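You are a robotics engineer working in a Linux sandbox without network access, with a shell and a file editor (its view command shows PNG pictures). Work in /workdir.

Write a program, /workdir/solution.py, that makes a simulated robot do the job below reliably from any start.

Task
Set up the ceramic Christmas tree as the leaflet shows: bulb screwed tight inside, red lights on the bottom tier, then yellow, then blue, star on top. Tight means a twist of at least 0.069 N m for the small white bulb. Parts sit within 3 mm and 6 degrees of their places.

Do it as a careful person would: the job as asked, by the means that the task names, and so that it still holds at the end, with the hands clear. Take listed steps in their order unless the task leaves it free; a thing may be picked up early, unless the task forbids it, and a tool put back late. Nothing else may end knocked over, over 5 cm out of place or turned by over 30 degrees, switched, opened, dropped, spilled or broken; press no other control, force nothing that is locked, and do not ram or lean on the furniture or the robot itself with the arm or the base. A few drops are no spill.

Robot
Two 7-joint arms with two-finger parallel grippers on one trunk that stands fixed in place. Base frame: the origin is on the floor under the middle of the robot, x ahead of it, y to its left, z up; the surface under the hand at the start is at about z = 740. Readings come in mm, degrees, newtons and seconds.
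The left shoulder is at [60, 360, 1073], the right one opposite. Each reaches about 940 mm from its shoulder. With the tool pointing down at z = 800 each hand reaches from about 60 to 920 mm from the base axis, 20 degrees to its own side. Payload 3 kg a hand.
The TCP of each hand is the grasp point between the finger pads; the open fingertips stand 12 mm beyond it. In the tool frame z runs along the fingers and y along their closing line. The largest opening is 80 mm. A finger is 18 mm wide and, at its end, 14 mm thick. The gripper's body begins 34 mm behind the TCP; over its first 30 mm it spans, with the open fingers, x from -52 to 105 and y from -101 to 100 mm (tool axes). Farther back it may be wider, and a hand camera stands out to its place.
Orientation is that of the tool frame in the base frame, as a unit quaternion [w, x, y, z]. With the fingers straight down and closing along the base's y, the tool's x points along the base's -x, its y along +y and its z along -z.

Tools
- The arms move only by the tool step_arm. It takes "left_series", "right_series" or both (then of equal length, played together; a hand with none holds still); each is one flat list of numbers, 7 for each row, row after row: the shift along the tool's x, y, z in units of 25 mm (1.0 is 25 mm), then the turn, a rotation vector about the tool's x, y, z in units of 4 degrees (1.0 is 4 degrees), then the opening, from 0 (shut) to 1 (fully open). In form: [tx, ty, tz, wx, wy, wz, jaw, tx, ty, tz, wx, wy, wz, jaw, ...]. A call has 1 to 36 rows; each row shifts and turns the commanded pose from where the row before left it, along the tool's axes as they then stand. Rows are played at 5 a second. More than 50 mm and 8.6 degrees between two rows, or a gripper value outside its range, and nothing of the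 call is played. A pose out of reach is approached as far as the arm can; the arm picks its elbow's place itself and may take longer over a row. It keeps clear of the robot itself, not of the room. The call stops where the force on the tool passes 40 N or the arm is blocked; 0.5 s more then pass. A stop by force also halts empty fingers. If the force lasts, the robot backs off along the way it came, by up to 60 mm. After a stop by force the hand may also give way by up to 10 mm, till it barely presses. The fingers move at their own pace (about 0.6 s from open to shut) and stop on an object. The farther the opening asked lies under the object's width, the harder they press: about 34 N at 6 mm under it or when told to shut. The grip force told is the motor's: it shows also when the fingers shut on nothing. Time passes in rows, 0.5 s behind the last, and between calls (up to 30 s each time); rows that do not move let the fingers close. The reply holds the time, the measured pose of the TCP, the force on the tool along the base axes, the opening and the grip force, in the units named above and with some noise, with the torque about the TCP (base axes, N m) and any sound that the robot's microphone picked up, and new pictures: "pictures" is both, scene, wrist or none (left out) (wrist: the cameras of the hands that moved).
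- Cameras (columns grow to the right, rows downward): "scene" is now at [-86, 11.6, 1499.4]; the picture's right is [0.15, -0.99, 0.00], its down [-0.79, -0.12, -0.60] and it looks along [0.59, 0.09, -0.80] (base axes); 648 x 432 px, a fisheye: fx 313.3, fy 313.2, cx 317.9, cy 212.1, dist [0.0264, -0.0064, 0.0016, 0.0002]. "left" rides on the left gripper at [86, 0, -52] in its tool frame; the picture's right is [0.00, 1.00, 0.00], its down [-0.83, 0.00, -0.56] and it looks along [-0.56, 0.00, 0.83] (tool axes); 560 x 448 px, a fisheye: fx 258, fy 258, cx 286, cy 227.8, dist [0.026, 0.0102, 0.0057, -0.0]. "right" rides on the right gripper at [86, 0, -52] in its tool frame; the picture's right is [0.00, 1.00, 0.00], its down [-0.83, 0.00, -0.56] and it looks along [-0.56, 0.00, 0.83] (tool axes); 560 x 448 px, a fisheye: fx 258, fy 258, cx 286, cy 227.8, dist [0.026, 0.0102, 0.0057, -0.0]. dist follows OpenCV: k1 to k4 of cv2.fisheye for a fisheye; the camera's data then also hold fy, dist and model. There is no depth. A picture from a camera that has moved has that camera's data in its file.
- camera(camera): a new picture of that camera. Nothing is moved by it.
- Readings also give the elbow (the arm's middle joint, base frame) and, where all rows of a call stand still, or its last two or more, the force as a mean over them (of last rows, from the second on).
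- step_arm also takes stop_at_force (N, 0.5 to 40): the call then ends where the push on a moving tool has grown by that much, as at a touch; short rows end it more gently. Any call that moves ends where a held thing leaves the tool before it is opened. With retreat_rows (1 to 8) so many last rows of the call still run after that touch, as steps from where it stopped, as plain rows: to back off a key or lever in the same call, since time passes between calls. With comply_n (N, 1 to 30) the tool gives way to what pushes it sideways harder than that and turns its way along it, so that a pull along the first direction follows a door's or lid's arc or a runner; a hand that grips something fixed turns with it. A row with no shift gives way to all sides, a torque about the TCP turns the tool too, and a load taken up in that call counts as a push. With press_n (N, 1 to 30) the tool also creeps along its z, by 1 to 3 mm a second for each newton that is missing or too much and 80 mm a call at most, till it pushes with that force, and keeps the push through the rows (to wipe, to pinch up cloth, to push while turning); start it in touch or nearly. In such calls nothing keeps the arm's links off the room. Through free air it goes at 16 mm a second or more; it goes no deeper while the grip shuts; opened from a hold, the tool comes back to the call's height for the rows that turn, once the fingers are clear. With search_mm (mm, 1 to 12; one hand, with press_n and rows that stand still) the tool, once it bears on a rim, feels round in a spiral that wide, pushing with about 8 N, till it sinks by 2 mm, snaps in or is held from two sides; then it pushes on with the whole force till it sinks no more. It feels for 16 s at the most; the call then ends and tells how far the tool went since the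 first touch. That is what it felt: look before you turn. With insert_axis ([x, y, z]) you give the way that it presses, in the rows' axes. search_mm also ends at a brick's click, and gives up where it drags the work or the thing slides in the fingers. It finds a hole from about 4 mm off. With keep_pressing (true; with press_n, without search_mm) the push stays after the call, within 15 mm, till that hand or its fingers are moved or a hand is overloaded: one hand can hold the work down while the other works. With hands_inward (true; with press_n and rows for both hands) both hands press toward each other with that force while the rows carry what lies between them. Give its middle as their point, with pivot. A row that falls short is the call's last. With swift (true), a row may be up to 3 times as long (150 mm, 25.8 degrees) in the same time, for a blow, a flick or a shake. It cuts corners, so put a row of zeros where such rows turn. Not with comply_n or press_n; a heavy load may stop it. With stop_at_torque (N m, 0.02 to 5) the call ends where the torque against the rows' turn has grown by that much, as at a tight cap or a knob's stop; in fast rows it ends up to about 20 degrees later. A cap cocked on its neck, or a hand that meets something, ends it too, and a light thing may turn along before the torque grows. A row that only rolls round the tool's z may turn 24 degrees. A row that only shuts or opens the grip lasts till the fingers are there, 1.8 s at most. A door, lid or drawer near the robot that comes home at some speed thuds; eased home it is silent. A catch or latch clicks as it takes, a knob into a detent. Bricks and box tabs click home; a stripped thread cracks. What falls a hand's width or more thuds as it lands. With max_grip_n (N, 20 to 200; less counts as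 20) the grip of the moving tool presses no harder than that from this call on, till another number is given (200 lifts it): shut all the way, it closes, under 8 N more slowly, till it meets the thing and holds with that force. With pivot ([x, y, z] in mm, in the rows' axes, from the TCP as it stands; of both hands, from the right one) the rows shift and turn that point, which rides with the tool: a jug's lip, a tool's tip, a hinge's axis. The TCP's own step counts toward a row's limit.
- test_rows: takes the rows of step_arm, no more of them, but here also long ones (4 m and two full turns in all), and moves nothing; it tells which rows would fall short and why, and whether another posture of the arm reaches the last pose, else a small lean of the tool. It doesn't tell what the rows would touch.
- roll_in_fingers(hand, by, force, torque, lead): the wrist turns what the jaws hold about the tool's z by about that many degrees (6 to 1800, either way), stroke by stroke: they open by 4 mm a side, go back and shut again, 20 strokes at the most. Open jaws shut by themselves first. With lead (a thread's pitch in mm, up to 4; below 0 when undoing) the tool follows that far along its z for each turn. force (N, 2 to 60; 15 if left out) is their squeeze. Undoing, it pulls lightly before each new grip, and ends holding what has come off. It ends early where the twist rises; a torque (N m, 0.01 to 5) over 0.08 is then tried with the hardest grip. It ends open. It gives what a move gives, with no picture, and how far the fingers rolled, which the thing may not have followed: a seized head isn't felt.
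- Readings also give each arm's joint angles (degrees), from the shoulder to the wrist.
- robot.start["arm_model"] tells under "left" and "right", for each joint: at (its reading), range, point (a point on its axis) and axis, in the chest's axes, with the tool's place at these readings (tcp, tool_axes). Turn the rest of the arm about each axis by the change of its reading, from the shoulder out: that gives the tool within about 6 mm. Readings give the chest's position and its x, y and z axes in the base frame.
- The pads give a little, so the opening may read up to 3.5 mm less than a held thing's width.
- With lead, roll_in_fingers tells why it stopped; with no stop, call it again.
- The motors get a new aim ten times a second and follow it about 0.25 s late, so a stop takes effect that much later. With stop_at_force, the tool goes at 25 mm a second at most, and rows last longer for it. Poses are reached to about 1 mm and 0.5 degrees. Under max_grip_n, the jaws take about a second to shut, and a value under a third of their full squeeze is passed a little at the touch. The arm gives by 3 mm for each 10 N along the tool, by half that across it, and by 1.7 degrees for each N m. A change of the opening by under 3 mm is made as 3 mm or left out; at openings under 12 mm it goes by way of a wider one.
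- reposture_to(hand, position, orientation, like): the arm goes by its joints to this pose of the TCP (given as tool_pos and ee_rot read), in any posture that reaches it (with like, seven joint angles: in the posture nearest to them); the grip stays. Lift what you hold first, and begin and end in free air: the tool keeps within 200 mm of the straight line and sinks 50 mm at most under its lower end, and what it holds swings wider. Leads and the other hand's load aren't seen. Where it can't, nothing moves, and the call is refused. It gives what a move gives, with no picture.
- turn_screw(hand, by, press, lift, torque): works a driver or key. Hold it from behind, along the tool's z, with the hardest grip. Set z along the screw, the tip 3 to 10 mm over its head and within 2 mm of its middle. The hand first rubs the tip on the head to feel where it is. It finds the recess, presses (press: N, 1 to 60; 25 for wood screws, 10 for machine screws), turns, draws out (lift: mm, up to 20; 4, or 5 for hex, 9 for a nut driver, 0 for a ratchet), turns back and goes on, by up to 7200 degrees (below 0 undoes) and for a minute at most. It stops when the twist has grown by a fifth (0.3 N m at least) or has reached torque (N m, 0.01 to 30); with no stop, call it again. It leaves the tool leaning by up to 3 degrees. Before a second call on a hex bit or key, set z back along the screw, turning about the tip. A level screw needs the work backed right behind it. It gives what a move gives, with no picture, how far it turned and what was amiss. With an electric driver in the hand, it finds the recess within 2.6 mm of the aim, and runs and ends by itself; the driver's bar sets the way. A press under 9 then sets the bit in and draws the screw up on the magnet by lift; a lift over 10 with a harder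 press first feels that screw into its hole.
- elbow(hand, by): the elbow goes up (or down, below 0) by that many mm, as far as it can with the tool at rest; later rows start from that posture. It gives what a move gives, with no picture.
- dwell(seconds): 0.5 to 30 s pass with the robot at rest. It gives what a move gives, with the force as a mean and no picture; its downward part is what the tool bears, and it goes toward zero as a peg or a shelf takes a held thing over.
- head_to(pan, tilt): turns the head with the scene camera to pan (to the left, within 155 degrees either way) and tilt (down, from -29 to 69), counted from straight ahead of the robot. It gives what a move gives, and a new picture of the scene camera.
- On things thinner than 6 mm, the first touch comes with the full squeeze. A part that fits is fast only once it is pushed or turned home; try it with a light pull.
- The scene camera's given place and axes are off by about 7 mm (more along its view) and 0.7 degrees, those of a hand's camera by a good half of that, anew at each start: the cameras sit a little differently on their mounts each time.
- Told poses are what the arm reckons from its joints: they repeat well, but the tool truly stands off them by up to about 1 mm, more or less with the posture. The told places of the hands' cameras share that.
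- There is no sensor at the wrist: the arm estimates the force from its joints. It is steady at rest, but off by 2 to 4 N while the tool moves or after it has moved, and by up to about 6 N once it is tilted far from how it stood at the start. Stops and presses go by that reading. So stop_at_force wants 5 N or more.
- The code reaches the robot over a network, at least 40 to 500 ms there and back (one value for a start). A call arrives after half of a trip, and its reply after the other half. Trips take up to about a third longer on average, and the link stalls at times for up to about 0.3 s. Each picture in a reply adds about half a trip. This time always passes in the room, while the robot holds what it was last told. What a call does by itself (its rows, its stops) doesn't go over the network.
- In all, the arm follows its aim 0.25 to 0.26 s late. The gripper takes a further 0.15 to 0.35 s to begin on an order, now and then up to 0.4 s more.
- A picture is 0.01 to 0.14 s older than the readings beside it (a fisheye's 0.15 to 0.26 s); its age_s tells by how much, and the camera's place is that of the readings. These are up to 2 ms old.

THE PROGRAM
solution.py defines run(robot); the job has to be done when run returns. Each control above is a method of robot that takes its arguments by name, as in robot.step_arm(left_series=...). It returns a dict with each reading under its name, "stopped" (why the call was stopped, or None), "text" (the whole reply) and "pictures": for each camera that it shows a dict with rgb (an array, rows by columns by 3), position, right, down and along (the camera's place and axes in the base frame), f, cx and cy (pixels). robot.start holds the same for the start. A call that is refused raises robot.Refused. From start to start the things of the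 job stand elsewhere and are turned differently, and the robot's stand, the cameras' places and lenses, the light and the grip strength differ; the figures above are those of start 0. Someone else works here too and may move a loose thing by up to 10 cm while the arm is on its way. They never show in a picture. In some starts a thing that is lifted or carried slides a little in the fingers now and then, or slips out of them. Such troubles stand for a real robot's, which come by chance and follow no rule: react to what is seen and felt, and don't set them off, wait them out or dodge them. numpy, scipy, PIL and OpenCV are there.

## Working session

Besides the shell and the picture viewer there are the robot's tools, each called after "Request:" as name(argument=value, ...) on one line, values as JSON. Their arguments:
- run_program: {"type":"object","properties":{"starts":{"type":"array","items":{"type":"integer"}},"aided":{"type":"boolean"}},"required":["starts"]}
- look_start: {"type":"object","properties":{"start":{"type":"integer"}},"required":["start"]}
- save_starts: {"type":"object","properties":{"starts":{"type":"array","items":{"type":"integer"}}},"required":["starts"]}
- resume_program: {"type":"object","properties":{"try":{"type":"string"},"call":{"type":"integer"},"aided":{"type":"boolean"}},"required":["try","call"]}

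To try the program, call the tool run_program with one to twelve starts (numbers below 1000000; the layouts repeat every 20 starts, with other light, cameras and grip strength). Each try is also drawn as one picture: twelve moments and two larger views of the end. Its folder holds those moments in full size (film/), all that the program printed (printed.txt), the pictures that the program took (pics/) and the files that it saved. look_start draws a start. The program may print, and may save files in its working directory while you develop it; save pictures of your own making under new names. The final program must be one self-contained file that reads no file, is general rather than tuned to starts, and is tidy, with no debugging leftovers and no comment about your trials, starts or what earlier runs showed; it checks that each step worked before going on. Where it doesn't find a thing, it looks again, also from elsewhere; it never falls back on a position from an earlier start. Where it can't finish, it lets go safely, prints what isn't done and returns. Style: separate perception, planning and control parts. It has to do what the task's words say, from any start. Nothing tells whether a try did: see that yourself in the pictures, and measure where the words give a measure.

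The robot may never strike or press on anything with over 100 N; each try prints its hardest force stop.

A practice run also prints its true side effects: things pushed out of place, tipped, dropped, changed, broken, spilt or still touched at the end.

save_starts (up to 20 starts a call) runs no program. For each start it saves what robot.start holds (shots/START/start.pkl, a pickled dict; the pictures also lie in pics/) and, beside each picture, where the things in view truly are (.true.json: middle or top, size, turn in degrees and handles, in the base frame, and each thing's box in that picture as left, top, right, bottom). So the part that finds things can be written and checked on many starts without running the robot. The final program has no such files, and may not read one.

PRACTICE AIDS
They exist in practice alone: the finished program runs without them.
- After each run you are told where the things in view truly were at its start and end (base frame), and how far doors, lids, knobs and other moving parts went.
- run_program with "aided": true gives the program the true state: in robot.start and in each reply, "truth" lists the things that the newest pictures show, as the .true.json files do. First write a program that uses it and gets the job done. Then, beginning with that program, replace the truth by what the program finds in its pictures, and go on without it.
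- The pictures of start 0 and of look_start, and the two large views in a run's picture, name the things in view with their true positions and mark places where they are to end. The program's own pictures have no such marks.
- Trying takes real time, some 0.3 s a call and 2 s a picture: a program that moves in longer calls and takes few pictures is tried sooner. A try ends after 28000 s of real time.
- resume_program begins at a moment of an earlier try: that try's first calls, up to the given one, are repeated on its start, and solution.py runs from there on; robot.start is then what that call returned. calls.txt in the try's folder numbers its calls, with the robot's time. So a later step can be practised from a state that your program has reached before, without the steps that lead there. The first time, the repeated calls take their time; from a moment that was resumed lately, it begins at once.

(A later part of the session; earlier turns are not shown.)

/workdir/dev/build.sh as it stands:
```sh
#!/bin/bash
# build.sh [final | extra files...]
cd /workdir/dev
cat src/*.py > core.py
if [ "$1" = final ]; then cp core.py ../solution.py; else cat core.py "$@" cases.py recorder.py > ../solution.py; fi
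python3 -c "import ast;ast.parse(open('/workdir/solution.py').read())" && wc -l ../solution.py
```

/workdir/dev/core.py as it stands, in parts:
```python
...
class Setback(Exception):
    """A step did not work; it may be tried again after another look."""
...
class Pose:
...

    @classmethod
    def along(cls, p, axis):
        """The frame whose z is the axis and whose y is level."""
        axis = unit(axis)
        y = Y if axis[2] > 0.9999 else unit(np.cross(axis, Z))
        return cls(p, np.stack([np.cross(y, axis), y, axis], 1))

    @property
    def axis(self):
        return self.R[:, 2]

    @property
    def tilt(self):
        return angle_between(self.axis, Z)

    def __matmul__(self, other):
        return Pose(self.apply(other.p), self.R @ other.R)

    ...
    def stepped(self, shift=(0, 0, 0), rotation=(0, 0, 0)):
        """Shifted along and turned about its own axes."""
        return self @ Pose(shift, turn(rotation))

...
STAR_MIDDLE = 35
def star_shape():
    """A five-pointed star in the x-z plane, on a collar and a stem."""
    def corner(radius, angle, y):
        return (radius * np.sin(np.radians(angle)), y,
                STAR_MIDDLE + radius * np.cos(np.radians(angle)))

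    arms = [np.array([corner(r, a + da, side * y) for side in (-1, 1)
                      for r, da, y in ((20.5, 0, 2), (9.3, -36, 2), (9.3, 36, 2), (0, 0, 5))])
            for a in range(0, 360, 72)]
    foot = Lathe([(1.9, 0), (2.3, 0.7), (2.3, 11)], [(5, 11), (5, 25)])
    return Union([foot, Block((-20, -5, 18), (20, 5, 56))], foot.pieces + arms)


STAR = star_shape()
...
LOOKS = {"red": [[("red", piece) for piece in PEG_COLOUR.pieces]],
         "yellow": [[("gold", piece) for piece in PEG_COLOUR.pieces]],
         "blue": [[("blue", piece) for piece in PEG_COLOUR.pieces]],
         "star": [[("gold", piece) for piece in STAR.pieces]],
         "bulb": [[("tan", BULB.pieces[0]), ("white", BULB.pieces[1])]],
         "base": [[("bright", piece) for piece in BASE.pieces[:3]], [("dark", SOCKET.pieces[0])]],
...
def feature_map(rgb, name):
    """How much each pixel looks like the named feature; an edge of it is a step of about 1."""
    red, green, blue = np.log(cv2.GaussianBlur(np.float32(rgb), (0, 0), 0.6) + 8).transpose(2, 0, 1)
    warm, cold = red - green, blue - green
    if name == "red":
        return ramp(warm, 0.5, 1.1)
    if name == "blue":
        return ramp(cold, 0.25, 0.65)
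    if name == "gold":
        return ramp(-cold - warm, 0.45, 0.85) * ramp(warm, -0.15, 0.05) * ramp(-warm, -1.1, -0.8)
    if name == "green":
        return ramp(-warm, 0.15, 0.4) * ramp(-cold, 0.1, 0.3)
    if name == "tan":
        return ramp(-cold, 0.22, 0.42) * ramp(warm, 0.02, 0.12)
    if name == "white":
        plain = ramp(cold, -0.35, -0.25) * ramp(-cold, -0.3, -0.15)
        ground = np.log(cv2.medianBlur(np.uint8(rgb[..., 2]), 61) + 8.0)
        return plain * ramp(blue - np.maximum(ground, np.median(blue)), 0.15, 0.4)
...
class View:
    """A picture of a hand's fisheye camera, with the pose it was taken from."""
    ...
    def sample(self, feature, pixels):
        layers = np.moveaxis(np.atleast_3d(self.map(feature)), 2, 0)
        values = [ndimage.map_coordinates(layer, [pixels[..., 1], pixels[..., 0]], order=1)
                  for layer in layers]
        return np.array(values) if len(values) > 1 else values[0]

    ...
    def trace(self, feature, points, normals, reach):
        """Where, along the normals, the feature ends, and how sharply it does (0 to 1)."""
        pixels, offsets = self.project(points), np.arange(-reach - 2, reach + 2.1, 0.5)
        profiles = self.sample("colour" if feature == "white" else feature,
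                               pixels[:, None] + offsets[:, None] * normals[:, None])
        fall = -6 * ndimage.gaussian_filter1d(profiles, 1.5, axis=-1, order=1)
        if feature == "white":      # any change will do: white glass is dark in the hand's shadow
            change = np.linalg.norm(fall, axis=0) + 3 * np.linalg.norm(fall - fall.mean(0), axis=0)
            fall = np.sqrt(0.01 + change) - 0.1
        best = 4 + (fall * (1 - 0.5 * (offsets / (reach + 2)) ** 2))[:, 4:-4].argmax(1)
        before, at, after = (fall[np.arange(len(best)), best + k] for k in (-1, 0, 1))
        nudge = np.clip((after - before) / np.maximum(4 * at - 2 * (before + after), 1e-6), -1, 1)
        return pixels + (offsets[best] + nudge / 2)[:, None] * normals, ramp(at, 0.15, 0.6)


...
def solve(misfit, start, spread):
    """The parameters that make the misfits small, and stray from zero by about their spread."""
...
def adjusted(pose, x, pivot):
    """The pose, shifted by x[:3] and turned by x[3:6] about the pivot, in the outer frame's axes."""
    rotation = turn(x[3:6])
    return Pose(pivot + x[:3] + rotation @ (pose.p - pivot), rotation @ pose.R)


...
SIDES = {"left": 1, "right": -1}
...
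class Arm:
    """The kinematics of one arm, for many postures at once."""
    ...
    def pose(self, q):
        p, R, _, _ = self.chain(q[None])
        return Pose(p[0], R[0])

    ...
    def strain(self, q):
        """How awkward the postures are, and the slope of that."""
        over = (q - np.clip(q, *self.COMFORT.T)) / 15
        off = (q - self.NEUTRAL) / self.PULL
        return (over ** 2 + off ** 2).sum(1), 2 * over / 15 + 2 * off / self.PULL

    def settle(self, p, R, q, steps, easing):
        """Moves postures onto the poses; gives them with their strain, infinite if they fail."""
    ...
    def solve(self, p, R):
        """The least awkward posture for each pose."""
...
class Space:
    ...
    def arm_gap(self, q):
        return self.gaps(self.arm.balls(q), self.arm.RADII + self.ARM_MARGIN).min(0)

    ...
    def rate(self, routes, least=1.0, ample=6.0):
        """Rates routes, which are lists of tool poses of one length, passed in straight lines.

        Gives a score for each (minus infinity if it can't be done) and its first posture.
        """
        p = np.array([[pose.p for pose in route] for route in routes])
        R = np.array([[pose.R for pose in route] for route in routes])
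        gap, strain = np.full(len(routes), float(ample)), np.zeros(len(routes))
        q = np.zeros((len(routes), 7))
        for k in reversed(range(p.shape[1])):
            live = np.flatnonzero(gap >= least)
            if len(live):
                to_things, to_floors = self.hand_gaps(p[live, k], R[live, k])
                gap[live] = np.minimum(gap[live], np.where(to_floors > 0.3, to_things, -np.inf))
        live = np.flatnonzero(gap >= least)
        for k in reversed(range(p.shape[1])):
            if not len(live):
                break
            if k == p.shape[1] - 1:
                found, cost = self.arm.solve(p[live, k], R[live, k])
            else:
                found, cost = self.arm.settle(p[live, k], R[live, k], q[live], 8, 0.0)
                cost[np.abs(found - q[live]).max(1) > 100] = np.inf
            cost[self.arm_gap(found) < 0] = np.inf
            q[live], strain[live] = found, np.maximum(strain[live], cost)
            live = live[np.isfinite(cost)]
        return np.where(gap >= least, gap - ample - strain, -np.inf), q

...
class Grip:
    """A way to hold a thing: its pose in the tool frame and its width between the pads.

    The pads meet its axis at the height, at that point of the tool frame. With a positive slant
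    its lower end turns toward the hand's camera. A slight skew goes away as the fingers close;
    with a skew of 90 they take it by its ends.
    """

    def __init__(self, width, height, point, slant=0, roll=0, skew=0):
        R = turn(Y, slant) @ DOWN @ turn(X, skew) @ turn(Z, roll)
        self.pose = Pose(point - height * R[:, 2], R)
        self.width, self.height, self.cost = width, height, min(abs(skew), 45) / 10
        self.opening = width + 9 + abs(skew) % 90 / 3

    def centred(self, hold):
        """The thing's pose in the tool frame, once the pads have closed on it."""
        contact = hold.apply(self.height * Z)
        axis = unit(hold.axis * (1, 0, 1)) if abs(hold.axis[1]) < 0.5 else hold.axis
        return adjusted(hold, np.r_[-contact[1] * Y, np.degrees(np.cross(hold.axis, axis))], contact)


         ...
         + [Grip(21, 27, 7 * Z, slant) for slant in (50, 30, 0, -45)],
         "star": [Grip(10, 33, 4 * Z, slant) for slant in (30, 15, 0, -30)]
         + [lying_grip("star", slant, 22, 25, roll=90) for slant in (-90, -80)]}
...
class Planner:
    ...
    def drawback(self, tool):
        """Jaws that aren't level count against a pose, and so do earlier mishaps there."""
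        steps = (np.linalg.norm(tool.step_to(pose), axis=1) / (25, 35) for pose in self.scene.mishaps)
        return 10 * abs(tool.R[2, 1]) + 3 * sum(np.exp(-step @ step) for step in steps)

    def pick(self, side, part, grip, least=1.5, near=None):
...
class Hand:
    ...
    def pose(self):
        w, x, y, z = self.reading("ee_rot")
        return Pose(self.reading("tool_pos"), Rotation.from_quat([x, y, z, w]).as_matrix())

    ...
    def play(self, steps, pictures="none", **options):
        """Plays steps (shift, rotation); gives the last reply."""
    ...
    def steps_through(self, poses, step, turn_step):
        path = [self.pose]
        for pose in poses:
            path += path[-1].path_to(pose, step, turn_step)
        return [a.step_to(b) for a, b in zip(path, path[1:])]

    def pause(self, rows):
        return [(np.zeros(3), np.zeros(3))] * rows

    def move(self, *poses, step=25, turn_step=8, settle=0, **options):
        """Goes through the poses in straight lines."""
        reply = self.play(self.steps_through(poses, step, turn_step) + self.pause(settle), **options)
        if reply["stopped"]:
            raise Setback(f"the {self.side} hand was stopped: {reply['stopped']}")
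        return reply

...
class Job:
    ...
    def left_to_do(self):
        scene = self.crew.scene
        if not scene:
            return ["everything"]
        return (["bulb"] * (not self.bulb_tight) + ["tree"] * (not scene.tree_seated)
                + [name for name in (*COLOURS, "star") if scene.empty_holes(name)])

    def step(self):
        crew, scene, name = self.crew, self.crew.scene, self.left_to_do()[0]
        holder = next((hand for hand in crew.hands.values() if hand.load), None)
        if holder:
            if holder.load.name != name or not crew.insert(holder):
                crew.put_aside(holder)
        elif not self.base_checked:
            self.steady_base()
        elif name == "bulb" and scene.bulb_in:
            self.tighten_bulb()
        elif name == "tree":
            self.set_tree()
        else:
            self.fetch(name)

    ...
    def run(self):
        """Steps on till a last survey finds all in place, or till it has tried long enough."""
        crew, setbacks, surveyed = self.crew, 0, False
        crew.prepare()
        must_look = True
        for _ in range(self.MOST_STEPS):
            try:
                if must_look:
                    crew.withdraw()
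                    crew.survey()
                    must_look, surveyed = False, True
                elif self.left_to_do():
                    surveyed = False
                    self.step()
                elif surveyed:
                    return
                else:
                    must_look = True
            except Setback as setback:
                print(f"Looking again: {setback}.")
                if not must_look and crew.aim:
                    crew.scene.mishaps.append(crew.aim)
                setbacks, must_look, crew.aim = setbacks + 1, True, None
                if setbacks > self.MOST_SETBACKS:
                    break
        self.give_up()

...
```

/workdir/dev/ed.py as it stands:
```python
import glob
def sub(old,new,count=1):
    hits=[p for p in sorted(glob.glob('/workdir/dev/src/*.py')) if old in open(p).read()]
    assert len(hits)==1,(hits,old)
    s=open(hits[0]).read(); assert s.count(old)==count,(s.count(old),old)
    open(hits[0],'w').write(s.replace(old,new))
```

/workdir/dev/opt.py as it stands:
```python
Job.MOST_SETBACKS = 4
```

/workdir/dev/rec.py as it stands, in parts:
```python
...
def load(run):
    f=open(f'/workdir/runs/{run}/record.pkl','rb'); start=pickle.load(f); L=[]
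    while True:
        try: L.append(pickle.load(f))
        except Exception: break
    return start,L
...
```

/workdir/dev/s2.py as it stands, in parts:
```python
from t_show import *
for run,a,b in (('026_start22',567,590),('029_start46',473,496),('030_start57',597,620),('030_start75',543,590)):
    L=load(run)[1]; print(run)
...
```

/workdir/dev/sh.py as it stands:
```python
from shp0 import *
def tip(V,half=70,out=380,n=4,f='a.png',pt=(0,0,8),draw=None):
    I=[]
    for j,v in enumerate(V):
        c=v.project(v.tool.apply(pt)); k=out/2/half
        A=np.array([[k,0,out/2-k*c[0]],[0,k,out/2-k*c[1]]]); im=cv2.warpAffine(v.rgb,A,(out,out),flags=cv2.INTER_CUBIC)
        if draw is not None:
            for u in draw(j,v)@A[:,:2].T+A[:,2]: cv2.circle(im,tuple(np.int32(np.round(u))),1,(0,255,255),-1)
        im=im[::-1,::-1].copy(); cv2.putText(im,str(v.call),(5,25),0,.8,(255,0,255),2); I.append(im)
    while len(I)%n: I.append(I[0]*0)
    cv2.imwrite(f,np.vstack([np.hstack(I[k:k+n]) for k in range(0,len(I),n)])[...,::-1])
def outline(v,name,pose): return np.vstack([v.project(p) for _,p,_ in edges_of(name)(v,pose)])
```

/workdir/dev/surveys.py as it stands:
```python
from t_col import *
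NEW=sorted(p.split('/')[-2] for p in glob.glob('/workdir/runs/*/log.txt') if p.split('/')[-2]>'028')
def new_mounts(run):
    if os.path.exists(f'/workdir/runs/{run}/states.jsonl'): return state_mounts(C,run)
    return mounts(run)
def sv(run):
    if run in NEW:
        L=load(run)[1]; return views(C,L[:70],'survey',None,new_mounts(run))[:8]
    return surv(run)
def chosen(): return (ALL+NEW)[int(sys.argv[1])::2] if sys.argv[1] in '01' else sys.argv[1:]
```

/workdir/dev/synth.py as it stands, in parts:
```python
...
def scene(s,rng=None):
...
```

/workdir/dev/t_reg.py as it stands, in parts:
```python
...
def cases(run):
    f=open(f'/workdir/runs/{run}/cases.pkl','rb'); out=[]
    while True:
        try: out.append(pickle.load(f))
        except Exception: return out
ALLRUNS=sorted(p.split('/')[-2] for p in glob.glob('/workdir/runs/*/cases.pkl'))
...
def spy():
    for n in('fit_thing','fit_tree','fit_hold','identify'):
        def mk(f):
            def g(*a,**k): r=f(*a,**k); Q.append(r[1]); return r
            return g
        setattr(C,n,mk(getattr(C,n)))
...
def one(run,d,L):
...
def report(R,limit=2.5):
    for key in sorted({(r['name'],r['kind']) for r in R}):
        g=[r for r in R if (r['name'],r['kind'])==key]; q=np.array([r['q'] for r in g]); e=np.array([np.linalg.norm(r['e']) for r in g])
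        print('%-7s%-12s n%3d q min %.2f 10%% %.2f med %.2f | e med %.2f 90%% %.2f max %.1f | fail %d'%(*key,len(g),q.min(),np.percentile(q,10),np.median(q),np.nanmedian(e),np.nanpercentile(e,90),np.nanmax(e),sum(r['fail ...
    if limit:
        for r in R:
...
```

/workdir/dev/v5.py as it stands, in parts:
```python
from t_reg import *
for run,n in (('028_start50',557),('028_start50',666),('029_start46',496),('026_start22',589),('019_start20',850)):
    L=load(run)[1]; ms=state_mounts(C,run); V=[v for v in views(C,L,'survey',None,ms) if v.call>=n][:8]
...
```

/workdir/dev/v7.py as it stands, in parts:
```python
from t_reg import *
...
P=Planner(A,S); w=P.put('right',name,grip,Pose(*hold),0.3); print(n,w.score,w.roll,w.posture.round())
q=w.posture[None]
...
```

View /workdir/dev/a.png

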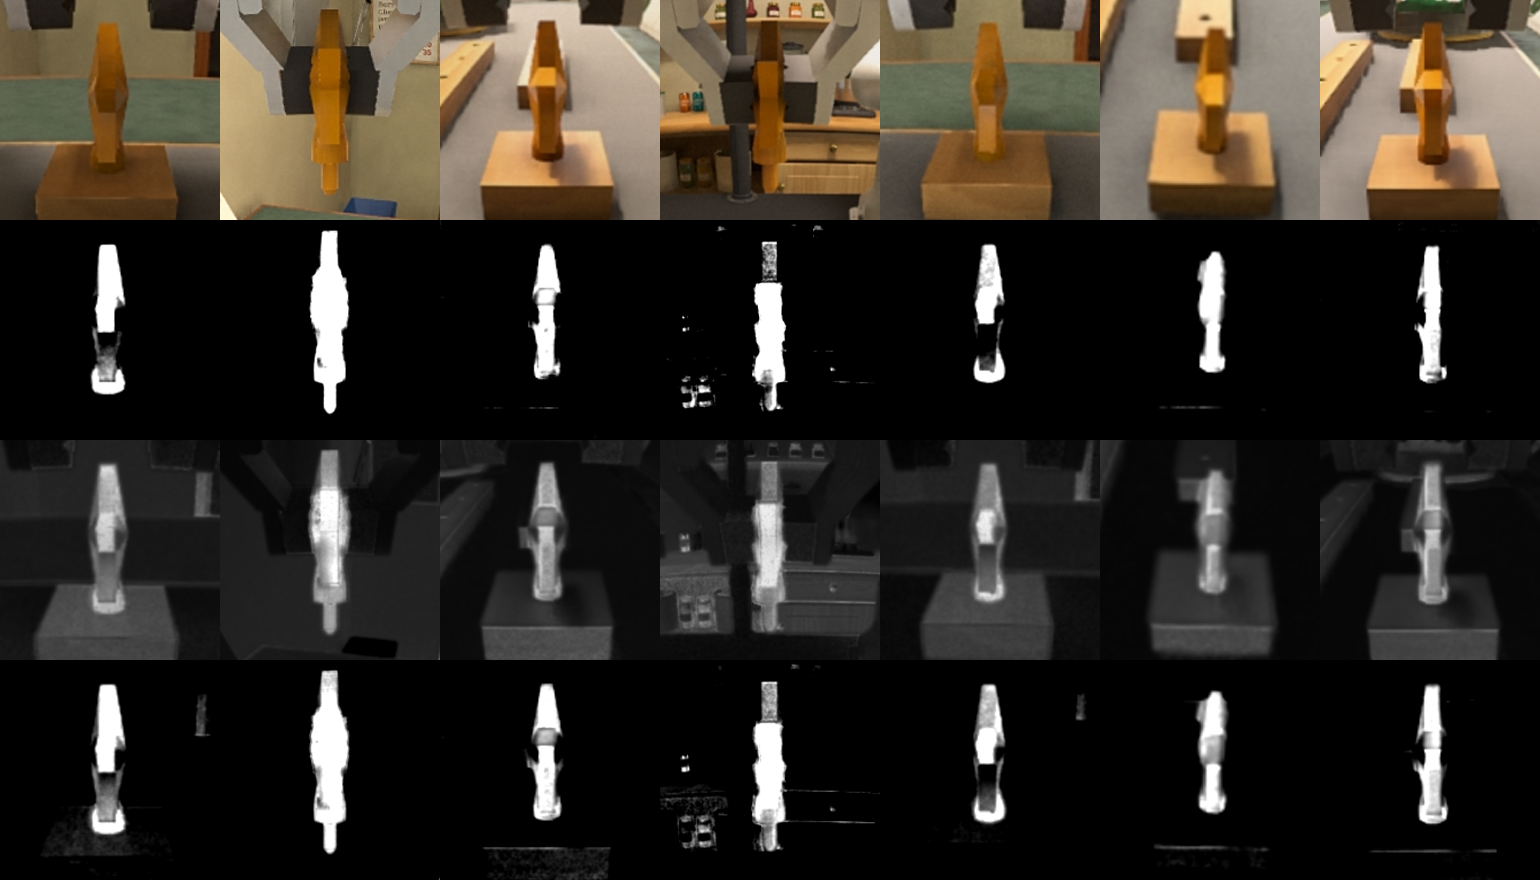

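```bash
cd /workdir/dev; export OMP_NUM_THREADS=1 OPENBLAS_NUM_THREADS=1; cat > s7.py <<'E'
from t_reg import *
spy()
CS=[(run,load(run)[1],[d for d in cases(run) if d['name']=='star']) for run in ('019_start20','026_start22','028_start50','029_start46','030_start57','030_start75')]
def shape(boss,tip,valley):
    def corner(radius, angle, y): return (radius*np.sin(np.radians(angle)), y, STAR_MIDDLE+radius*np.cos(np.radians(angle)))
    arms=[np.array([corner(r,a+da,side*y) for side in(-1,1) for r,da,y in((20.5,0,tip),(9.3,-36,valley),(9.3,36,valley),(0,0,5),(boss,0,5))]) for a in range(0,360,72)]
    return STAR.pieces[:2]+arms
tr0=C.View.trace
def trace(self,feature,*a): return tr0(self,'white' if feature=='gold' and MODE else feature,*a)
C.View.trace=trace
for MODE,geo in ((0,(0,2,2)),(1,(0,2,2)),(1,(5,2.2,2.2)),(1,(7,2.4,2.6)),(0,(5,2.2,2.2))):
    C.LOOKS['star']=[[('gold',p) for p in shape(*geo)]]
    print(MODE,geo); R=[]
    for run,L,ds in CS:
        for d in ds: r=one(run,d,L); r.pop('V'); R.append(r)
    report(R,0)
E
python s7.py
```

```text
0 (0, 2, 2)
star   accept       n  5 q min 0.71 10% 0.71 med 0.73 | e med 0.98 90% 1.24 max 1.3 | fail 0
star   confirm      n 10 q min 0.28 10% 0.43 med 0.66 | e med 3.48 90% 6.04 max 8.6 | fail 0
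star   follow_hold  n 11 q min 0.47 10% 0.57 med 0.69 | e med 1.12 90% 1.63 max 8.1 | fail 0
star   refind       n 10 q min 0.64 10% 0.67 med 0.76 | e med 2.09 90% 3.33 max 9.1 | fail 0
star   refine       n 10 q min 0.29 10% 0.33 med 0.39 | e med 1.97 90% 3.16 max 9.1 | fail 0
star   search_hold  n  1 q min 0.47 10% 0.47 med 0.47 | e med 1.06 90% 1.06 max 1.1 | fail 0
1 (0, 2, 2)
star   accept       n  5 q min 0.59 10% 0.62 med 0.84 | e med 0.98 90% 1.24 max 1.3 | fail 0
star   confirm      n 10 q min 0.54 10% 0.64 med 0.76 | e med 3.91 90% 6.47 max 10.0 | fail 0
star   follow_hold  n 11 q min 0.52 10% 0.53 med 0.61 | e med 1.08 90% 1.35 max 7.6 | fail 0
star   refind       n 10 q min 0.73 10% 0.75 med 0.77 | e med 1.38 90% 2.31 max 3.1 | fail 0
star   refine       n 10 q min 0.56 10% 0.58 med 0.65 | e med 1.08 90% 1.81 max 3.5 | fail 0
star   search_hold  n  1 q min 0.64 10% 0.64 med 0.64 | e med 1.16 90% 1.16 max 1.2 | fail 0
1 (5, 2.2, 2.2)
star   accept       n  5 q min 0.65 10% 0.70 med 0.81 | e med 0.98 90% 1.24 max 1.3 | fail 0
star   confirm      n 10 q min 0.58 10% 0.65 med 0.80 | e med 3.82 90% 5.93 max 9.9 | fail 0
star   follow_hold  n 11 q min 0.55 10% 0.57 med 0.67 | e med 0.98 90% 1.33 max 8.3 | fail 0
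star   refind       n 10 q min 0.72 10% 0.72 med 0.81 | e med 1.51 90% 1.93 max 2.0 | fail 0
star   refine       n 10 q min 0.61 10% 0.62 med 0.66 | e med 1.32 90% 2.27 max 3.9 | fail 0
star   search_hold  n  1 q min 0.64 10% 0.64 med 0.64 | e med 1.08 90% 1.08 max 1.1 | fail 0
1 (7, 2.4, 2.6)
star   accept       n  5 q min 0.66 10% 0.75 med 0.90 | e med 0.98 90% 1.24 max 1.3 | fail 0
star   confirm      n 10 q min 0.68 10% 0.75 med 0.85 | e med 4.24 90% 6.16 max 10.6 | fail 0
star   follow_hold  n 11 q min 0.57 10% 0.59 med 0.69 | e med 1.02 90% 1.47 max 8.3 | fail 0
star   refind       n 10 q min 0.69 10% 0.70 med 0.78 | e med 1.53 90% 2.65 max 2.7 | fail 0
star   refine       n 10 q min 0.64 10% 0.66 med 0.70 | e med 1.17 90% 2.18 max 2.6 | fail 0
star   search_hold  n  1 q min 0.59 10% 0.59 med 0.59 | e med 1.00 90% 1.00 max 1.0 | fail 0
0 (5, 2.2, 2.2)
star   accept       n  5 q min 0.43 10% 0.55 med 0.81 | e med 0.98 90% 1.24 max 1.3 | fail 1
star   confirm      n 10 q min 0.40 10% 0.49 med 0.70 | e med 4.52 90% 8.69 max 10.1 | fail 0
star   follow_hold  n 11 q min 0.48 10% 0.53 med 0.62 | e med 1.30 90% 1.86 max 8.6 | fail 0
star   refind       n 10 q min 0.68 10% 0.69 med 0.74 | e med 2.67 90% 3.12 max 3.2 | fail 0
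star   refine       n 10 q min 0.32 10% 0.38 med 0.43 | e med 2.17 90% 5.07 max 9.1 | fail 0
star   search_hold  n  1 q min 0.49 10% 0.49 med 0.49 | e med 1.00 90% 1.00 max 1.0 | fail 0
```

```bash
cd /workdir/dev; export OMP_NUM_THREADS=1 OPENBLAS_NUM_THREADS=1; cat > e2.py <<'E'
from ed import sub
sub('''    arms = [np.array([corner(r, a + da, side * y) for side in (-1, 1)
                      for r, da, y in ((20.5, 0, 2), (9.3, -36, 2), (9.3, 36, 2), (0, 0, 5))])
            for a in range(0, 360, 72)]''','''    corners = [(20.5, 0, 2.3), (9.3, -36, 2.4), (9.3, 36, 2.4), (6, 0, 5), (0, 0, 5)]
    arms = [np.array([corner(r, a + da, side * y) for side in (-1, 1) for r, da, y in corners])
            for a in range(0, 360, 72)]''')
sub('''"star": [[("gold", piece) for piece in STAR.pieces]],''','''"star": [[("gilt", piece) for piece in STAR.pieces]],''')
sub('''    if name == "gold":
''','''    if name in ("gold", "gilt"):
''')
sub('''        profiles = self.sample("colour" if feature == "white" else feature,
''','''        glossy = feature in ("white", "gilt")   # they mirror other colours, so any change will do
        profiles = self.sample("colour" if glossy else feature,
''')
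sub('''        if feature == "white":      # any change will do: white glass is dark in the hand's shadow
''','''        if glossy:
''')
# flat grips
sub('''    with a skew of 90 they take it by its ends.
    """

    def __init__(self, width, height, point, slant=0, roll=0, skew=0):''','''    with a skew of 90 they take it by its ends. A flat thing is turned in line with the pads.
    """

    def __init__(self, width, height, point, slant=0, roll=0, skew=0, flat=False):''')
sub('''        self.opening = width + 9 + abs(skew) % 90 / 3
''','''        self.opening, self.flat = width + 9 + abs(skew) % 90 / 3, flat
''')
sub('''        return adjusted(hold, np.r_[-contact[1] * Y, np.degrees(np.cross(hold.axis, axis))], contact)
''','''        hold = adjusted(hold, np.r_[-contact[1] * Y, np.degrees(np.cross(hold.axis, axis))], contact)
        if self.flat:
            hold = hold.stepped(rotation=-np.degrees(np.arctan(hold.R[1, 0] / hold.R[1, 1])) * Z)
        return hold
''')
sub('''Grip(10, 33, 4 * Z, slant) for''','''Grip(10, 33, 4 * Z, slant, flat=True) for''')
# forward check of routes
sub('''        live = np.flatnonzero(gap >= least)
        for k in reversed(range(p.shape[1])):
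            if not len(live):
                break
            if k == p.shape[1] - 1:
                found, cost = self.arm.solve(p[live, k], R[live, k])
            else:
                found, cost = self.arm.settle(p[live, k], R[live, k], q[live], 8, 0.0)
                cost[np.abs(found - q[live]).max(1) > 100] = np.inf
            cost[self.arm_gap(found) < 0] = np.inf
            q[live], strain[live] = found, np.maximum(strain[live], cost)
            live = live[np.isfinite(cost)]
        return np.where(gap >= least, gap - ample - strain, -np.inf), q
''','''        # The postures are followed from the last pose back to the first, and then forth again.
        live, last = np.flatnonzero(gap >= least), p.shape[1] - 1
        for step in range(2 * last + 1):
            k = abs(last - step)
            if not len(live):
                break
            if step == 0:
                found, cost = self.arm.solve(p[live, k], R[live, k])
            else:
                found, cost = self.arm.settle(p[live, k], R[live, k], q[live], 8, 0.0)
                cost[np.abs(found - q[live]).max(1) > 100] = np.inf
            cost[self.arm_gap(found) < 0] = np.inf
            q[live], strain[live] = found, np.maximum(strain[live], cost)
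            if k == 0:
                first = q.copy()
            live = live[np.isfinite(cost)]
        return np.where(gap >= least, gap - ample - strain, -np.inf), first
''')
sub('''        q = np.zeros((len(routes), 7))
''','''        q, first = np.zeros((2, len(routes), 7))
''')
sub('''        return 10 * abs(tool.R[2, 1]) + 3 * sum(np.exp(-step @ step) for step in steps)
''','''        mishaps = sum(np.exp(-step @ step) for step in steps)
        return 10 * abs(tool.R[2, 1]) + 3 * mishaps if mishaps < 1.5 else np.inf
''')
sub('''"""Jaws that aren't level count against a pose, and so do earlier mishaps there."""''','''"""Jaws that aren't level count against a pose, as does a mishap there; two rule it out."""''')
sub('''        crew, scene, name = self.crew, self.crew.scene, self.left_to_do()[0]
''','''        crew, scene, name = self.crew, self.crew.scene, self.left_to_do()[0]
        crew.aim = None
''')
sub('''                if not must_look and crew.aim:
                    crew.scene.mishaps.append(crew.aim)
                setbacks, must_look, crew.aim = setbacks + 1, True, None
''','''                if not must_look:
                    crew.scene.note_mishap(crew.aim)
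                setbacks, must_look = setbacks + 1, True
''')
sub('''    @property
    def height(self):
        return self.table''','''    def note_mishap(self, aim):
        """Without an aim it was the planning that failed; then all poses get another chance."""
        self.mishaps = [*self.mishaps, aim] if aim else []

    @property
    def height(self):
        return self.table''')
E
python e2.py; ./build.sh devlog.py opt.py; python v7.py 2>&1 | head -20; cat > s8.py <<'E'
from t_reg import *
import re
for r in ALLRUNS:
    LL=load(r)[1]
    for i,x in enumerate(LL):
        if not isinstance(x[2],str) and 'out of reach' in x[2]['text']:
            print(r,i+1,x[3][3:7],re.search(r'\((row.*)\)',[l for l in x[2]['text'].split('\n') if 'out of reach' in l][0]).group(1)[-75:])
E
python s8.py
```

```text
2331 ../solution.py
[[-164.0, 164.0], [-99.0, 99.0], [-164.0, 164.0], [6.0, 174.0], [-164.0, 164.0], [-33.0, 179.0], [-209.0, 119.0]]
284 -6.7349920458832315 180 [-70.  36.  92. 153. -87.  18.  45.]
[420. -82. 942.] [[-70.  36.  92. 153. -87.  18.  45.]] [2.9]
[425. -76. 884.] [[ -51.   34.   72.  147. -106.   14.   63.]] [3.2]
[431. -68. 854.] [[ -45.   41.   66.  144. -114.   18.   68.]] [2.7]
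[435. -63. 833.] [[ -42.   45.   63.  141. -118.   21.   69.]] [2.5]
[435. -63. 819.] [[ -41.   48.   62.  140. -121.   22.   71.]] [2.4]
180 -6.7 [-70.  36.  92. 153. -87.  18.  45.]
w 3: joint 3, 7 at its end (1 is at the shoulder); short by 12.0 mm and 1.0 degrees)
right joints allow a turn about the tool's z of: [0.0, -360.0]
chest position: [-0.0, -0.0, 1073.1]
chest axes: [[1.0, 0.0, 0.0001], [0.0, 1.0, 0.0], [-0.0001, 0.0, 1.0]]
head pan, tilt: [-22.3, 59.5]
019_start20 []
019_start22 []
026_start22 []
026_start38 []
028_start50 [143]
028_start58 []
029_start46 []
028_start50 143 ['play', 'move', 'swing', 'follow'] row 13: the arm is stretched; short by 10.0 mm and 3.0 degrees
030_start57 290 ['play', 'move', 'push_in', 'insert'] nt 3, 7 at its end (1 is at the shoulder); short by 12.0 mm and 1.0 degrees
030_start57 291 ['play', 'feel', 'g', 'push_in'] int 3, 7 at its end (1 is at the shoulder); short by 5.0 mm and 1.0 degrees
030_start57 292 ['play', 'move', 'push_in', 'insert'] int 3, 7 at its end (1 is at the shoulder); short by 7.0 mm and 1.0 degrees
030_start57 321 ['play', 'move', 'push_in', 'insert'] nt 3, 7 at its end (1 is at the shoulder); short by 12.0 mm and 0.0 degrees
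030_start57 322 ['play', 'feel', 'g', 'push_in'] int 3, 7 at its end (1 is at the shoulder); short by 5.0 mm and 1.0 degrees
030_start57 323 ['play', 'move', 'push_in', 'insert'] int 3, 7 at its end (1 is at the shoulder); short by 6.0 mm and 1.0 degrees
```

```bash
cd /workdir/dev; export OMP_NUM_THREADS=1 OPENBLAS_NUM_THREADS=1; cat > s9.py <<'E'
from t_reg import *
J=[]
for r in ALLRUNS:
    st,LL=load(r); A={s:Arm(st,s) for s in SIDES}
    for i,(tool,k,rep,stack) in enumerate(LL):
        if isinstance(rep,str) or 'feel' not in stack: continue
        h='left' if 'left_series' in k else 'right'; q=np.array(rep[h+'_joint angles']); J.append((A[h].strain(q[None])[0][0],q,r,i+1,[s for s in stack if s in('take','push_in','put_aside','carry','screw_bulb')]))
print(len(J),np.percentile([j[0] for j in J],[50,90,95,98]).round(1))
for j in sorted(J,key=lambda j:-j[0])[:22]: print('%.1f'%j[0],j[1].round(),*j[2:])
print()
for j in sorted(J,key=lambda j:j[1][5])[:14]: print('%.1f'%j[0],j[1].round(),*j[2:])
E
python s9.py; cat t_plan.py
```

```text
330 [0.3 1.3 1.7 2.5]
21.7 [-134.  -12.  165.  141. -109.    3.  120.] 030_start57 291 ['push_in']
21.0 [-132.  -10.  164.  143. -109.    4.  120.] 030_start57 322 ['push_in']
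15.4 [-128.  -17.  156.  162.   28.   14. -210.] 030_start57 64 ['put_aside']
3.7 [ -1.  27.   2. 141.  10.   2. -17.] 030_start57 51 ['take']
2.6 [ -48.   66.   74.  147. -124.   58.   93.] 030_start57 354 ['push_in']
2.6 [-28.  20.  29. 157. -59.  11.  57.] 019_start22 114 ['put_aside']
2.5 [ 86.  45. -49. 153.  74.  15.  44.] 030_start57 571 ['take']
2.5 [-28.  20.  28. 157. -59.  11.  57.] 026_start22 120 ['put_aside']
2.3 [47. 80.  2. 33. -3. 56.  4.] 019_start20 678 ['put_aside']
2.3 [-13.  24.  25. 152. -63.  11.  73.] 026_start22 62 ['put_aside']
2.1 [ 93.  56. -60.  93.  20.  69. 108.] 019_start20 655 ['push_in']
2.1 [-14.  24.  26. 152. -63.  13.  73.] 019_start22 60 ['put_aside']
2.1 [ 22.  82.  21.  36.  10.  58. -86.] 026_start22 380 ['take']
1.8 [  57.   13.  -27.  148.  111.   21. -135.] 029_start46 248 ['push_in']
1.8 [  4.  25.  36. 131. -56.  14.  42.] 029_start46 328 ['push_in']
1.7 [  4.  26.  36. 131. -57.  14.  43.] 029_start46 379 ['push_in']
1.7 [ 31.  35. -33. 132.  99.  19. -98.] 026_start38 79 ['take']
1.6 [ 45.  44.  -0. 104.  72.  16. -98.] 019_start22 204 ['take']
1.6 [  -8.   38.   45.  125. -106.   26.   98.] 026_start38 283 ['push_in']
1.6 [ 45.  44.  -1. 104.  72.  16. -98.] 026_start22 213 ['take']
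1.6 [ -4.  60.  35.  91. -82.  19.  54.] 029_start46 134 ['take']
1.6 [ 84.  48. -29. 105. -16.  33. 107.] 019_start20 502 ['take']

3.7 [ -1.  27.   2. 141.  10.   2. -17.] 030_start57 51 ['take']
21.7 [-134.  -12.  165.  141. -109.    3.  120.] 030_start57 291 ['push_in']
21.0 [-132.  -10.  164.  143. -109.    4.  120.] 030_start57 322 ['push_in']
2.6 [-28.  20.  29. 157. -59.  11.  57.] 019_start22 114 ['put_aside']
2.5 [-28.  20.  28. 157. -59.  11.  57.] 026_start22 120 ['put_aside']
2.3 [-13.  24.  25. 152. -63.  11.  73.] 026_start22 62 ['put_aside']
2.1 [-14.  24.  26. 152. -63.  13.  73.] 019_start22 60 ['put_aside']
1.8 [  4.  25.  36. 131. -56.  14.  42.] 029_start46 328 ['push_in']
1.7 [  4.  26.  36. 131. -57.  14.  43.] 029_start46 379 ['push_in']
15.4 [-128.  -17.  156.  162.   28.   14. -210.] 030_start57 64 ['put_aside']
2.5 [ 86.  45. -49. 153.  74.  15.  44.] 030_start57 571 ['take']
1.6 [ 45.  44.  -0. 104.  72.  16. -98.] 019_start22 204 ['take']
1.6 [ 45.  44.  -1. 104.  72.  16. -98.] 026_start22 213 ['take']
1.7 [ 31.  35. -33. 132.  99.  19. -98.] 026_start38 79 ['take']
from synth import *
class FakeHand:
    def __init__(s,side): s.side=side; s.load=None
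class FakeCrew(Crew):
    def __init__(s,S): s.scene=S; s.arms=ARMS; s.hands={k:FakeHand(k) for k in SIDES}; s.log=''
    def take(s,pick,grip):
        h=s.hands[pick.side]; p=pick.goal; p.pose=pick.route[-1]@grip.pose; h.load,h.grip,h.hold=p,grip,grip.pose; s.scene.loose.remove(p)
        s.log+=' %s%s%d(%.0f'%(p.name[0]+('u' if p.name=='bulb' else ''),pick.side[0].upper(),(GRIPS[p.name]+SPARE_GRIPS[p.name]).index(grip),-pick.score); return h
    def insert(s,h):
        put=s.planner.put(h.side,h.load.name,h.grip,h.hold,0.3)
        if not put: return False
        s.log+=',%.0f)'%-put.score
        if h.load.name=='bulb': s.scene.bulb_in=True
        else: s.scene.filled.add(put.goal)
        h.load=None; return True
    def put_aside(s,h):
        w=s.planner.aside(h.side,h.load,h.grip,h.hold)
        if not w: raise Setback('no aside')
        s.log+=' ASIDE%.0f)'%flat_distance(w.goal.p,h.load.pose.p); h.load.pose=w.goal; s.scene.loose.append(h.load); h.load=None
    def screw_bulb(s): pass
    def carry(s,t,way,lift,on_base=False):
        s.log+=' %s%s[%.0f,%.0f|%.0f]'%(t.name.upper(),way.side[0],flat_distance(t.pose.p,way.goal.p),t.pose.step_to(way.goal)[1][2],-way.score); t.pose=way.goal
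if __name__=='__main__':
  for s in map(int,sys.argv[1:]):
    J=Job.__new__(Job); J.crew=FakeCrew(scene(s%20,np.random.default_rng(s))); J.base_checked=J.bulb_tight=False; t0=time.time()
    try:
        for _ in range(70):
            if not J.left_to_do(): break
            J.step()
        else: J.crew.log+=' LOOP'
    except Setback as e: J.crew.log+=' !!! '+str(e)
    print(s,J.crew.log[:420],'%.0fs'%(time.time()-t0),flush=True)
```

```bash
cd /workdir/dev; export OMP_NUM_THREADS=1 OPENBLAS_NUM_THREADS=1; cat > e3.py <<'E'
from ed import sub
sub('''(-120, 120), (30, 150),
''','''(-120, 120), (35, 150),
''')
sub('''= 25, 12    #''','''= 25, 16    #''')
sub('''    def move(self, *poses, step=25, turn_step=8, settle=0, **options):
        """Goes through the poses in straight lines."""
        reply = self.play(self.steps_through(poses, step, turn_step) + self.pause(settle), **options)
        if reply["stopped"]:
            raise Setback(f"the {self.side} hand was stopped: {reply['stopped']}")
        return reply
''','''    def move(self, *poses, step=25, turn_step=8, settle=0, tolerance=4, **options):
        """Goes through the poses in straight lines."""
        reply = self.play(self.steps_through(poses, step, turn_step) + self.pause(settle), **options)
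        if reply["stopped"]:
            raise Setback(f"the {self.side} hand was stopped: {reply['stopped']}")
        if "out of reach" in reply["text"] and np.linalg.norm(poses[-1].p - self.pose.p) > tolerance:
            raise Setback(f"the {self.side} arm doesn't reach there")
        return reply
''')
sub('''                      step=49, turn_step=8.5)''','''                      step=49, turn_step=8.5, tolerance=40)''')
E
python e3.py; ./build.sh devlog.py opt.py; (python t_plan.py 0 1 2 3 4 5 6 7 8 9 > o1.txt & python t_plan.py 10 11 12 13 14 15 16 17 18 19 > o2.txt; wait); cat o1.txt o2.txt
```

```text
2333 ../solution.py
0  buR0(0,0) yR2(0 ASIDE400) TREEl[233,-40|0] rL0(1,2) rR1(2,2) rR0(0,2) rR7(1,0) rR7(0,1) yL7(1,0) yR0(0,0) yR1(0,1) yL0(1,2) bL0(1,0) bR0(1,1) bR2(0 ASIDE312) bR0(1,1) sR0(0,0) 14s
1  buL0(0,0) rL3(0 ASIDE383) yR68(4 ASIDE217) yL3(0 ASIDE351) TREEl[278,-40|0] rL7(1,0) rR0(0,2) rR0(1,2) rR0(0,2) rR15(1 ASIDE103) TREEl[0,90|0] rL4(0,3) yL0(1,0) yR1(0,0) yL0(1,0) yR0(0,1) bL0(4,0) bL0(1,0) bL68(1 ASIDE340) bL0(0,2) sL0(0,1) 29s
2  buL7(0 ASIDE580) buL0(0,0) rL3(0 ASIDE298) rL1(3 ASIDE245) bL2(0 ASIDE432) bL2(0 ASIDE351) TREEl[227,0|0] rL0(1,1) rR0(1,1) rL0(0,3) rR0(0,2) rR56(0 ASIDE337) TREEl[0,90|0] rL5(0,3) yL0(1,0) yL1(1,1) yL1(1,1) yR1(1,1) bL0(2,0) bL0(0,2) bL0(0,2) sL3(1,2) 27s
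3  buL12(0 ASIDE369) buL0(1,1) TREEl[263,-40|0] rR0(1,2) rL0(1,2) rR0(0,2) TREEl[0,30|0] rL0(1,1) rR15(0 ASIDE304) TREEl[0,90|0] rL4(1,2) yR0(0,0) yL0(0,0) yL0(1,1) yR0(0,1) bL0(1,0) bR0(3,1) bR0(1,3) sL0(1,1) 19s
4  buL0(1,1) TREEl[291,-40|0] rR0(2,2) rR1(0,3) rL0(1,2) rR0(0,2) rR7(1,0) yR0(2,0) yR1(3,1) yR1(0,2) TREEl[0,-90|0] yR0(0,0) bL0(2,0) bL0(2,1) bR1(1 ASIDE246) bR0(0,0) sR0(0,1) 13s
5  buL11(0 ASIDE232) buR0(1,1) TREEl[275,0|0] rL7(2,0) rL1(1,3) rR0(1,2) rR1(1,3) rL7(1,0) yR5(2,1) yL0(0,0) yR0(0,0) yR1(2,1) bL0(0,0) bR0(0,4) bR0(0,5) sR0(0,0) 14s
6  BASEr[36,0|0] buL0(1,0) TREEl[181,0|0] rR1(0,2) rL0(0,2) rR0(0,2) rL0(1,4) rR1(0,3) yR1(0,0) yR0(0,2) yL0(1,0) yR1(0,4) bL7(1,0) bR0(0,1) bR0(0,1) sR0(0,0) 10s
7  buL0(4,0) TREEl[241,-40|0] rR1(0,2) rL0(1,2) rR1(0,3) rR0(0,3) rL0(1,2) yL0(1,0) yR0(0,0) yR0(1,1) yL1(0,1) bL7(2,0) bL7(2,0) bR0(0,2) sL0(1,0) 9s
8  buL0(0,1) TREEl[178,0|0] rR1(1,2) rL1(1,2) rL7(1,0) rR0(0,2) TREEl[0,-45|0] rR0(0,1) yR5(1,1) yL0(1,0) yR0(1,1) yL1(1,0) bL0(1,0) bL7(1,1) bR1(3 ASIDE120) bR0(0,0) sR0(0,1) 15s
9  buR3(1,1) TREEl[243,-40|0] rL0(1,2) rR0(0,1) rL0(3,2) rL1(1,3) TREEl[0,90|0] rL4(0,3) yR0(0,0) yL0(1,0) yL1(0,1) TREEl[0,75|0] yL0(0,0) bL0(0,1) bL0(0,1) TREEl[0,-90|0] bR0(0,0) sL0(0,0) 15s
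10  buL0(1,1) TREEl[217,-40|0] rL0(1,2) rL0(1,2) rR1(0,2) rR0(1,2) TREEl[0,45|0] rL0(1,1) yL0(1,1) yR1(4,0) yL0(1,1) yL61(0 ASIDE167) TREEl[0,45|0] yL5(0,1) bR0(1,0) bR0(1,1) TREEl[0,-90|0] bR0(0,0) sR0(0,1) 14s
11  buL12(0 ASIDE700) buL0(0,1) yR0(1 ASIDE257) TREEl[213,0|0] rL0(0,1) rL0(1,1) rR1(3,3) rR7(1,0) rL7(3,1) yL0(0,0) yL0(1,1) yR0(0,2) yL0(1,2) bR5(2,1) bR7(3,0) bR0(0,3) sR0(0,1) 13s
12  buL14(0 ASIDE221) buL0(1,1) TREEl[223,0|0] rL0(1,1) rR0(1,3) rL0(1,4) rL1(0,6) TREEl[0,-105|0] rR0(0,1) yL0(1,1) yL0(1,1) yL1(1,0) TREEl[0,-45|0] yL5(0,1) bR0(4,1) bL0(0,0) TREEl[0,75|0] bL0(0,0) sL0(2,0) 22s
13  buL0(1,1) TREEl[312,-40|0] rR4(5,2) rL0(0,1) rR0(4,2) rL7(1,1) TREEr[0,75|0] rL0(1,2) yL0(1,0) yR0(2,1) yR0(0,1) yR1(0,0) bL0(1,0) bR0(0,0) bR0(0,4) sR0(0,0) 11s
14  buL0(4,1) TREEl[194,-40|0] rR0(0,1) rR1(1,2) rL7(1,0) rR0(0,3) rL0(1,2) yR1(0,0) yL0(1,0) yL0(1,2) yR0(0,2) bL5(3,1) bR0(5,0) bR0(0,1) sR0(0,2) 11s
15  buL3(2,0) rR3(0 ASIDE229) TREEl[215,-40|0] rL1(0,3) rR1(3,2) rL0(1,2) rR0(0,3) rR0(0,3) yR6(0,6) yL0(2,0) yL1(2,1) yR0(1,0) bL7(1,0) bR0(1,1) bL7(5,4) sL0(1,2) 13s
16  buL0(0,1) TREEl[240,0|0] rL1(2,2) rR1(3,2) rL0(0,2) TREEl[0,45|0] rL0(1,2) TREEl[0,60|0] rL0(2,2) yL1(2,0) yL0(1,1) yL0(1,1) TREEl[0,-60|0] yL1(1,1) bL0(0,0) bR0(0,1) TREEl[0,90|0] bL0(1,0) sL0(0,0) 18s
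17  buL32(6 ASIDE656) buL0(0,1) TREEl[235,-40|0] rL5(0,3) rR0(0,2) rR1(1,3) rR7(2,0) rR0(4,5) yR0(1,0) yR0(2,0) yL0(1,1) yR1(0,2) bL0(0,0) bL0(1,4) bR37(5 ASIDE406) bR4(3,1) sR0(0,0) 13s
18  buL30(1 ASIDE378) buL0(1,1) rR68(3 ASIDE225) rR3(0 ASIDE290) TREEl[238,0|0] rL0(1,2) rR1(0,3) rL0(1,2) rR0(0,2) rR46(1 ASIDE410) rL5(0,5) yR0(2,0) yL1(2,0) yR0(0,1) yR1(5,2) bL0(1,0) bL0(1,2) bL68(4 ASIDE266) bR0(2,1) sR0(0,0) 21s
19  buL0(1,0) TREEl[304,-40|0] rL1(1,2) rL0(0,1) rR1(2,4) rR0(0,3) rR7(0,1) yL1(1,0) yR0(0,1) yL1(2,1) yL1(1,1) bR0(5,0) bL0(1,0) bR0(3,1) sR0(0,0) 9s
```

```bash
cd /workdir/dev; export OMP_NUM_THREADS=1 OPENBLAS_NUM_THREADS=1; cat t_sv.py | head -40; (time python t_sv.py 0 > o1.txt 2>&1 & python t_sv.py 1 > o2.txt 2>&1; wait); cat o1.txt o2.txt | cut -c1-220
```

```text
from surveys import *
for run in chosen():
    T=truth(stnum(run)%20); V=sv(run); t0=time.time()
    S=Scene(V); S.update(V,[]); s=run[9:]+' n=%d %s'%(len(S.loose),S.filled or '')+str({n:S.missing(n) for n in BULK if S.missing(n)} or '')
    for p in S.loose:
        t=min([t for t in T if short(t['name'])==p.name],key=lambda t:np.linalg.norm(p.middle-t['centre'])); e=np.linalg.norm(p.middle-t['centre'])
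        if e>9: s+=' FALSE %s %s'%(p.name,p.middle.round())
        elif abs(t['tilt']-p.pose.tilt)>10 or e>4: s+=' (%s e%.0f t%.0f/%d h%.0f)'%(p.name[:3],e,p.pose.tilt,t['tilt'],heading_of(p.pose.axis))
    print(s,'%.0fs'%(time.time()-t0),flush=True)
20 n=14  18s
22 n=14  20s
26 n=14  21s
31 n=14  24s
33 n=14  (red e7 t90/90 h1) 26s
36 n=14  (sta e4 t0/0 h-155) (bul e5 t89/90 h85) 22s
24 n=14  (yel e2 t17/0 h149) 21s
27 n=14  22s
29 n=14  25s
39 n=14  31s
50 n=14  (yel e6 t91/90 h171) 25s
46 n=14  23s
57 n=14  (red e7 t0/0 h-93) (blu e1 t91/102 h21) 26s
21 n=14  20s
23 n=14  20s
30 n=14  (yel e7 t91/90 h175) 25s
32 n=14  (yel e2 t102/90 h29) 21s
34 n=14  (blu e5 t90/90 h179) 28s
37 n=14  (blu e1 t91/102 h21) 22s
25 n=14  22s
28 n=14  26s
35 n=14  (red e4 t0/0 h133) (yel e4 t0/0 h175) (blu e5 t0/0 h-124) 23s
38 n=14  26s
58 n=14  (red e4 t0/0 h-176) (red e4 t0/0 h173) (yel e5 t0/0 h-175) 27s
55 n=14  25s
75 n=14  (yel e1 t79/90 h-178) 27s
real	5m6.577s
user	5m4.685s
sys	0m0.426s
```

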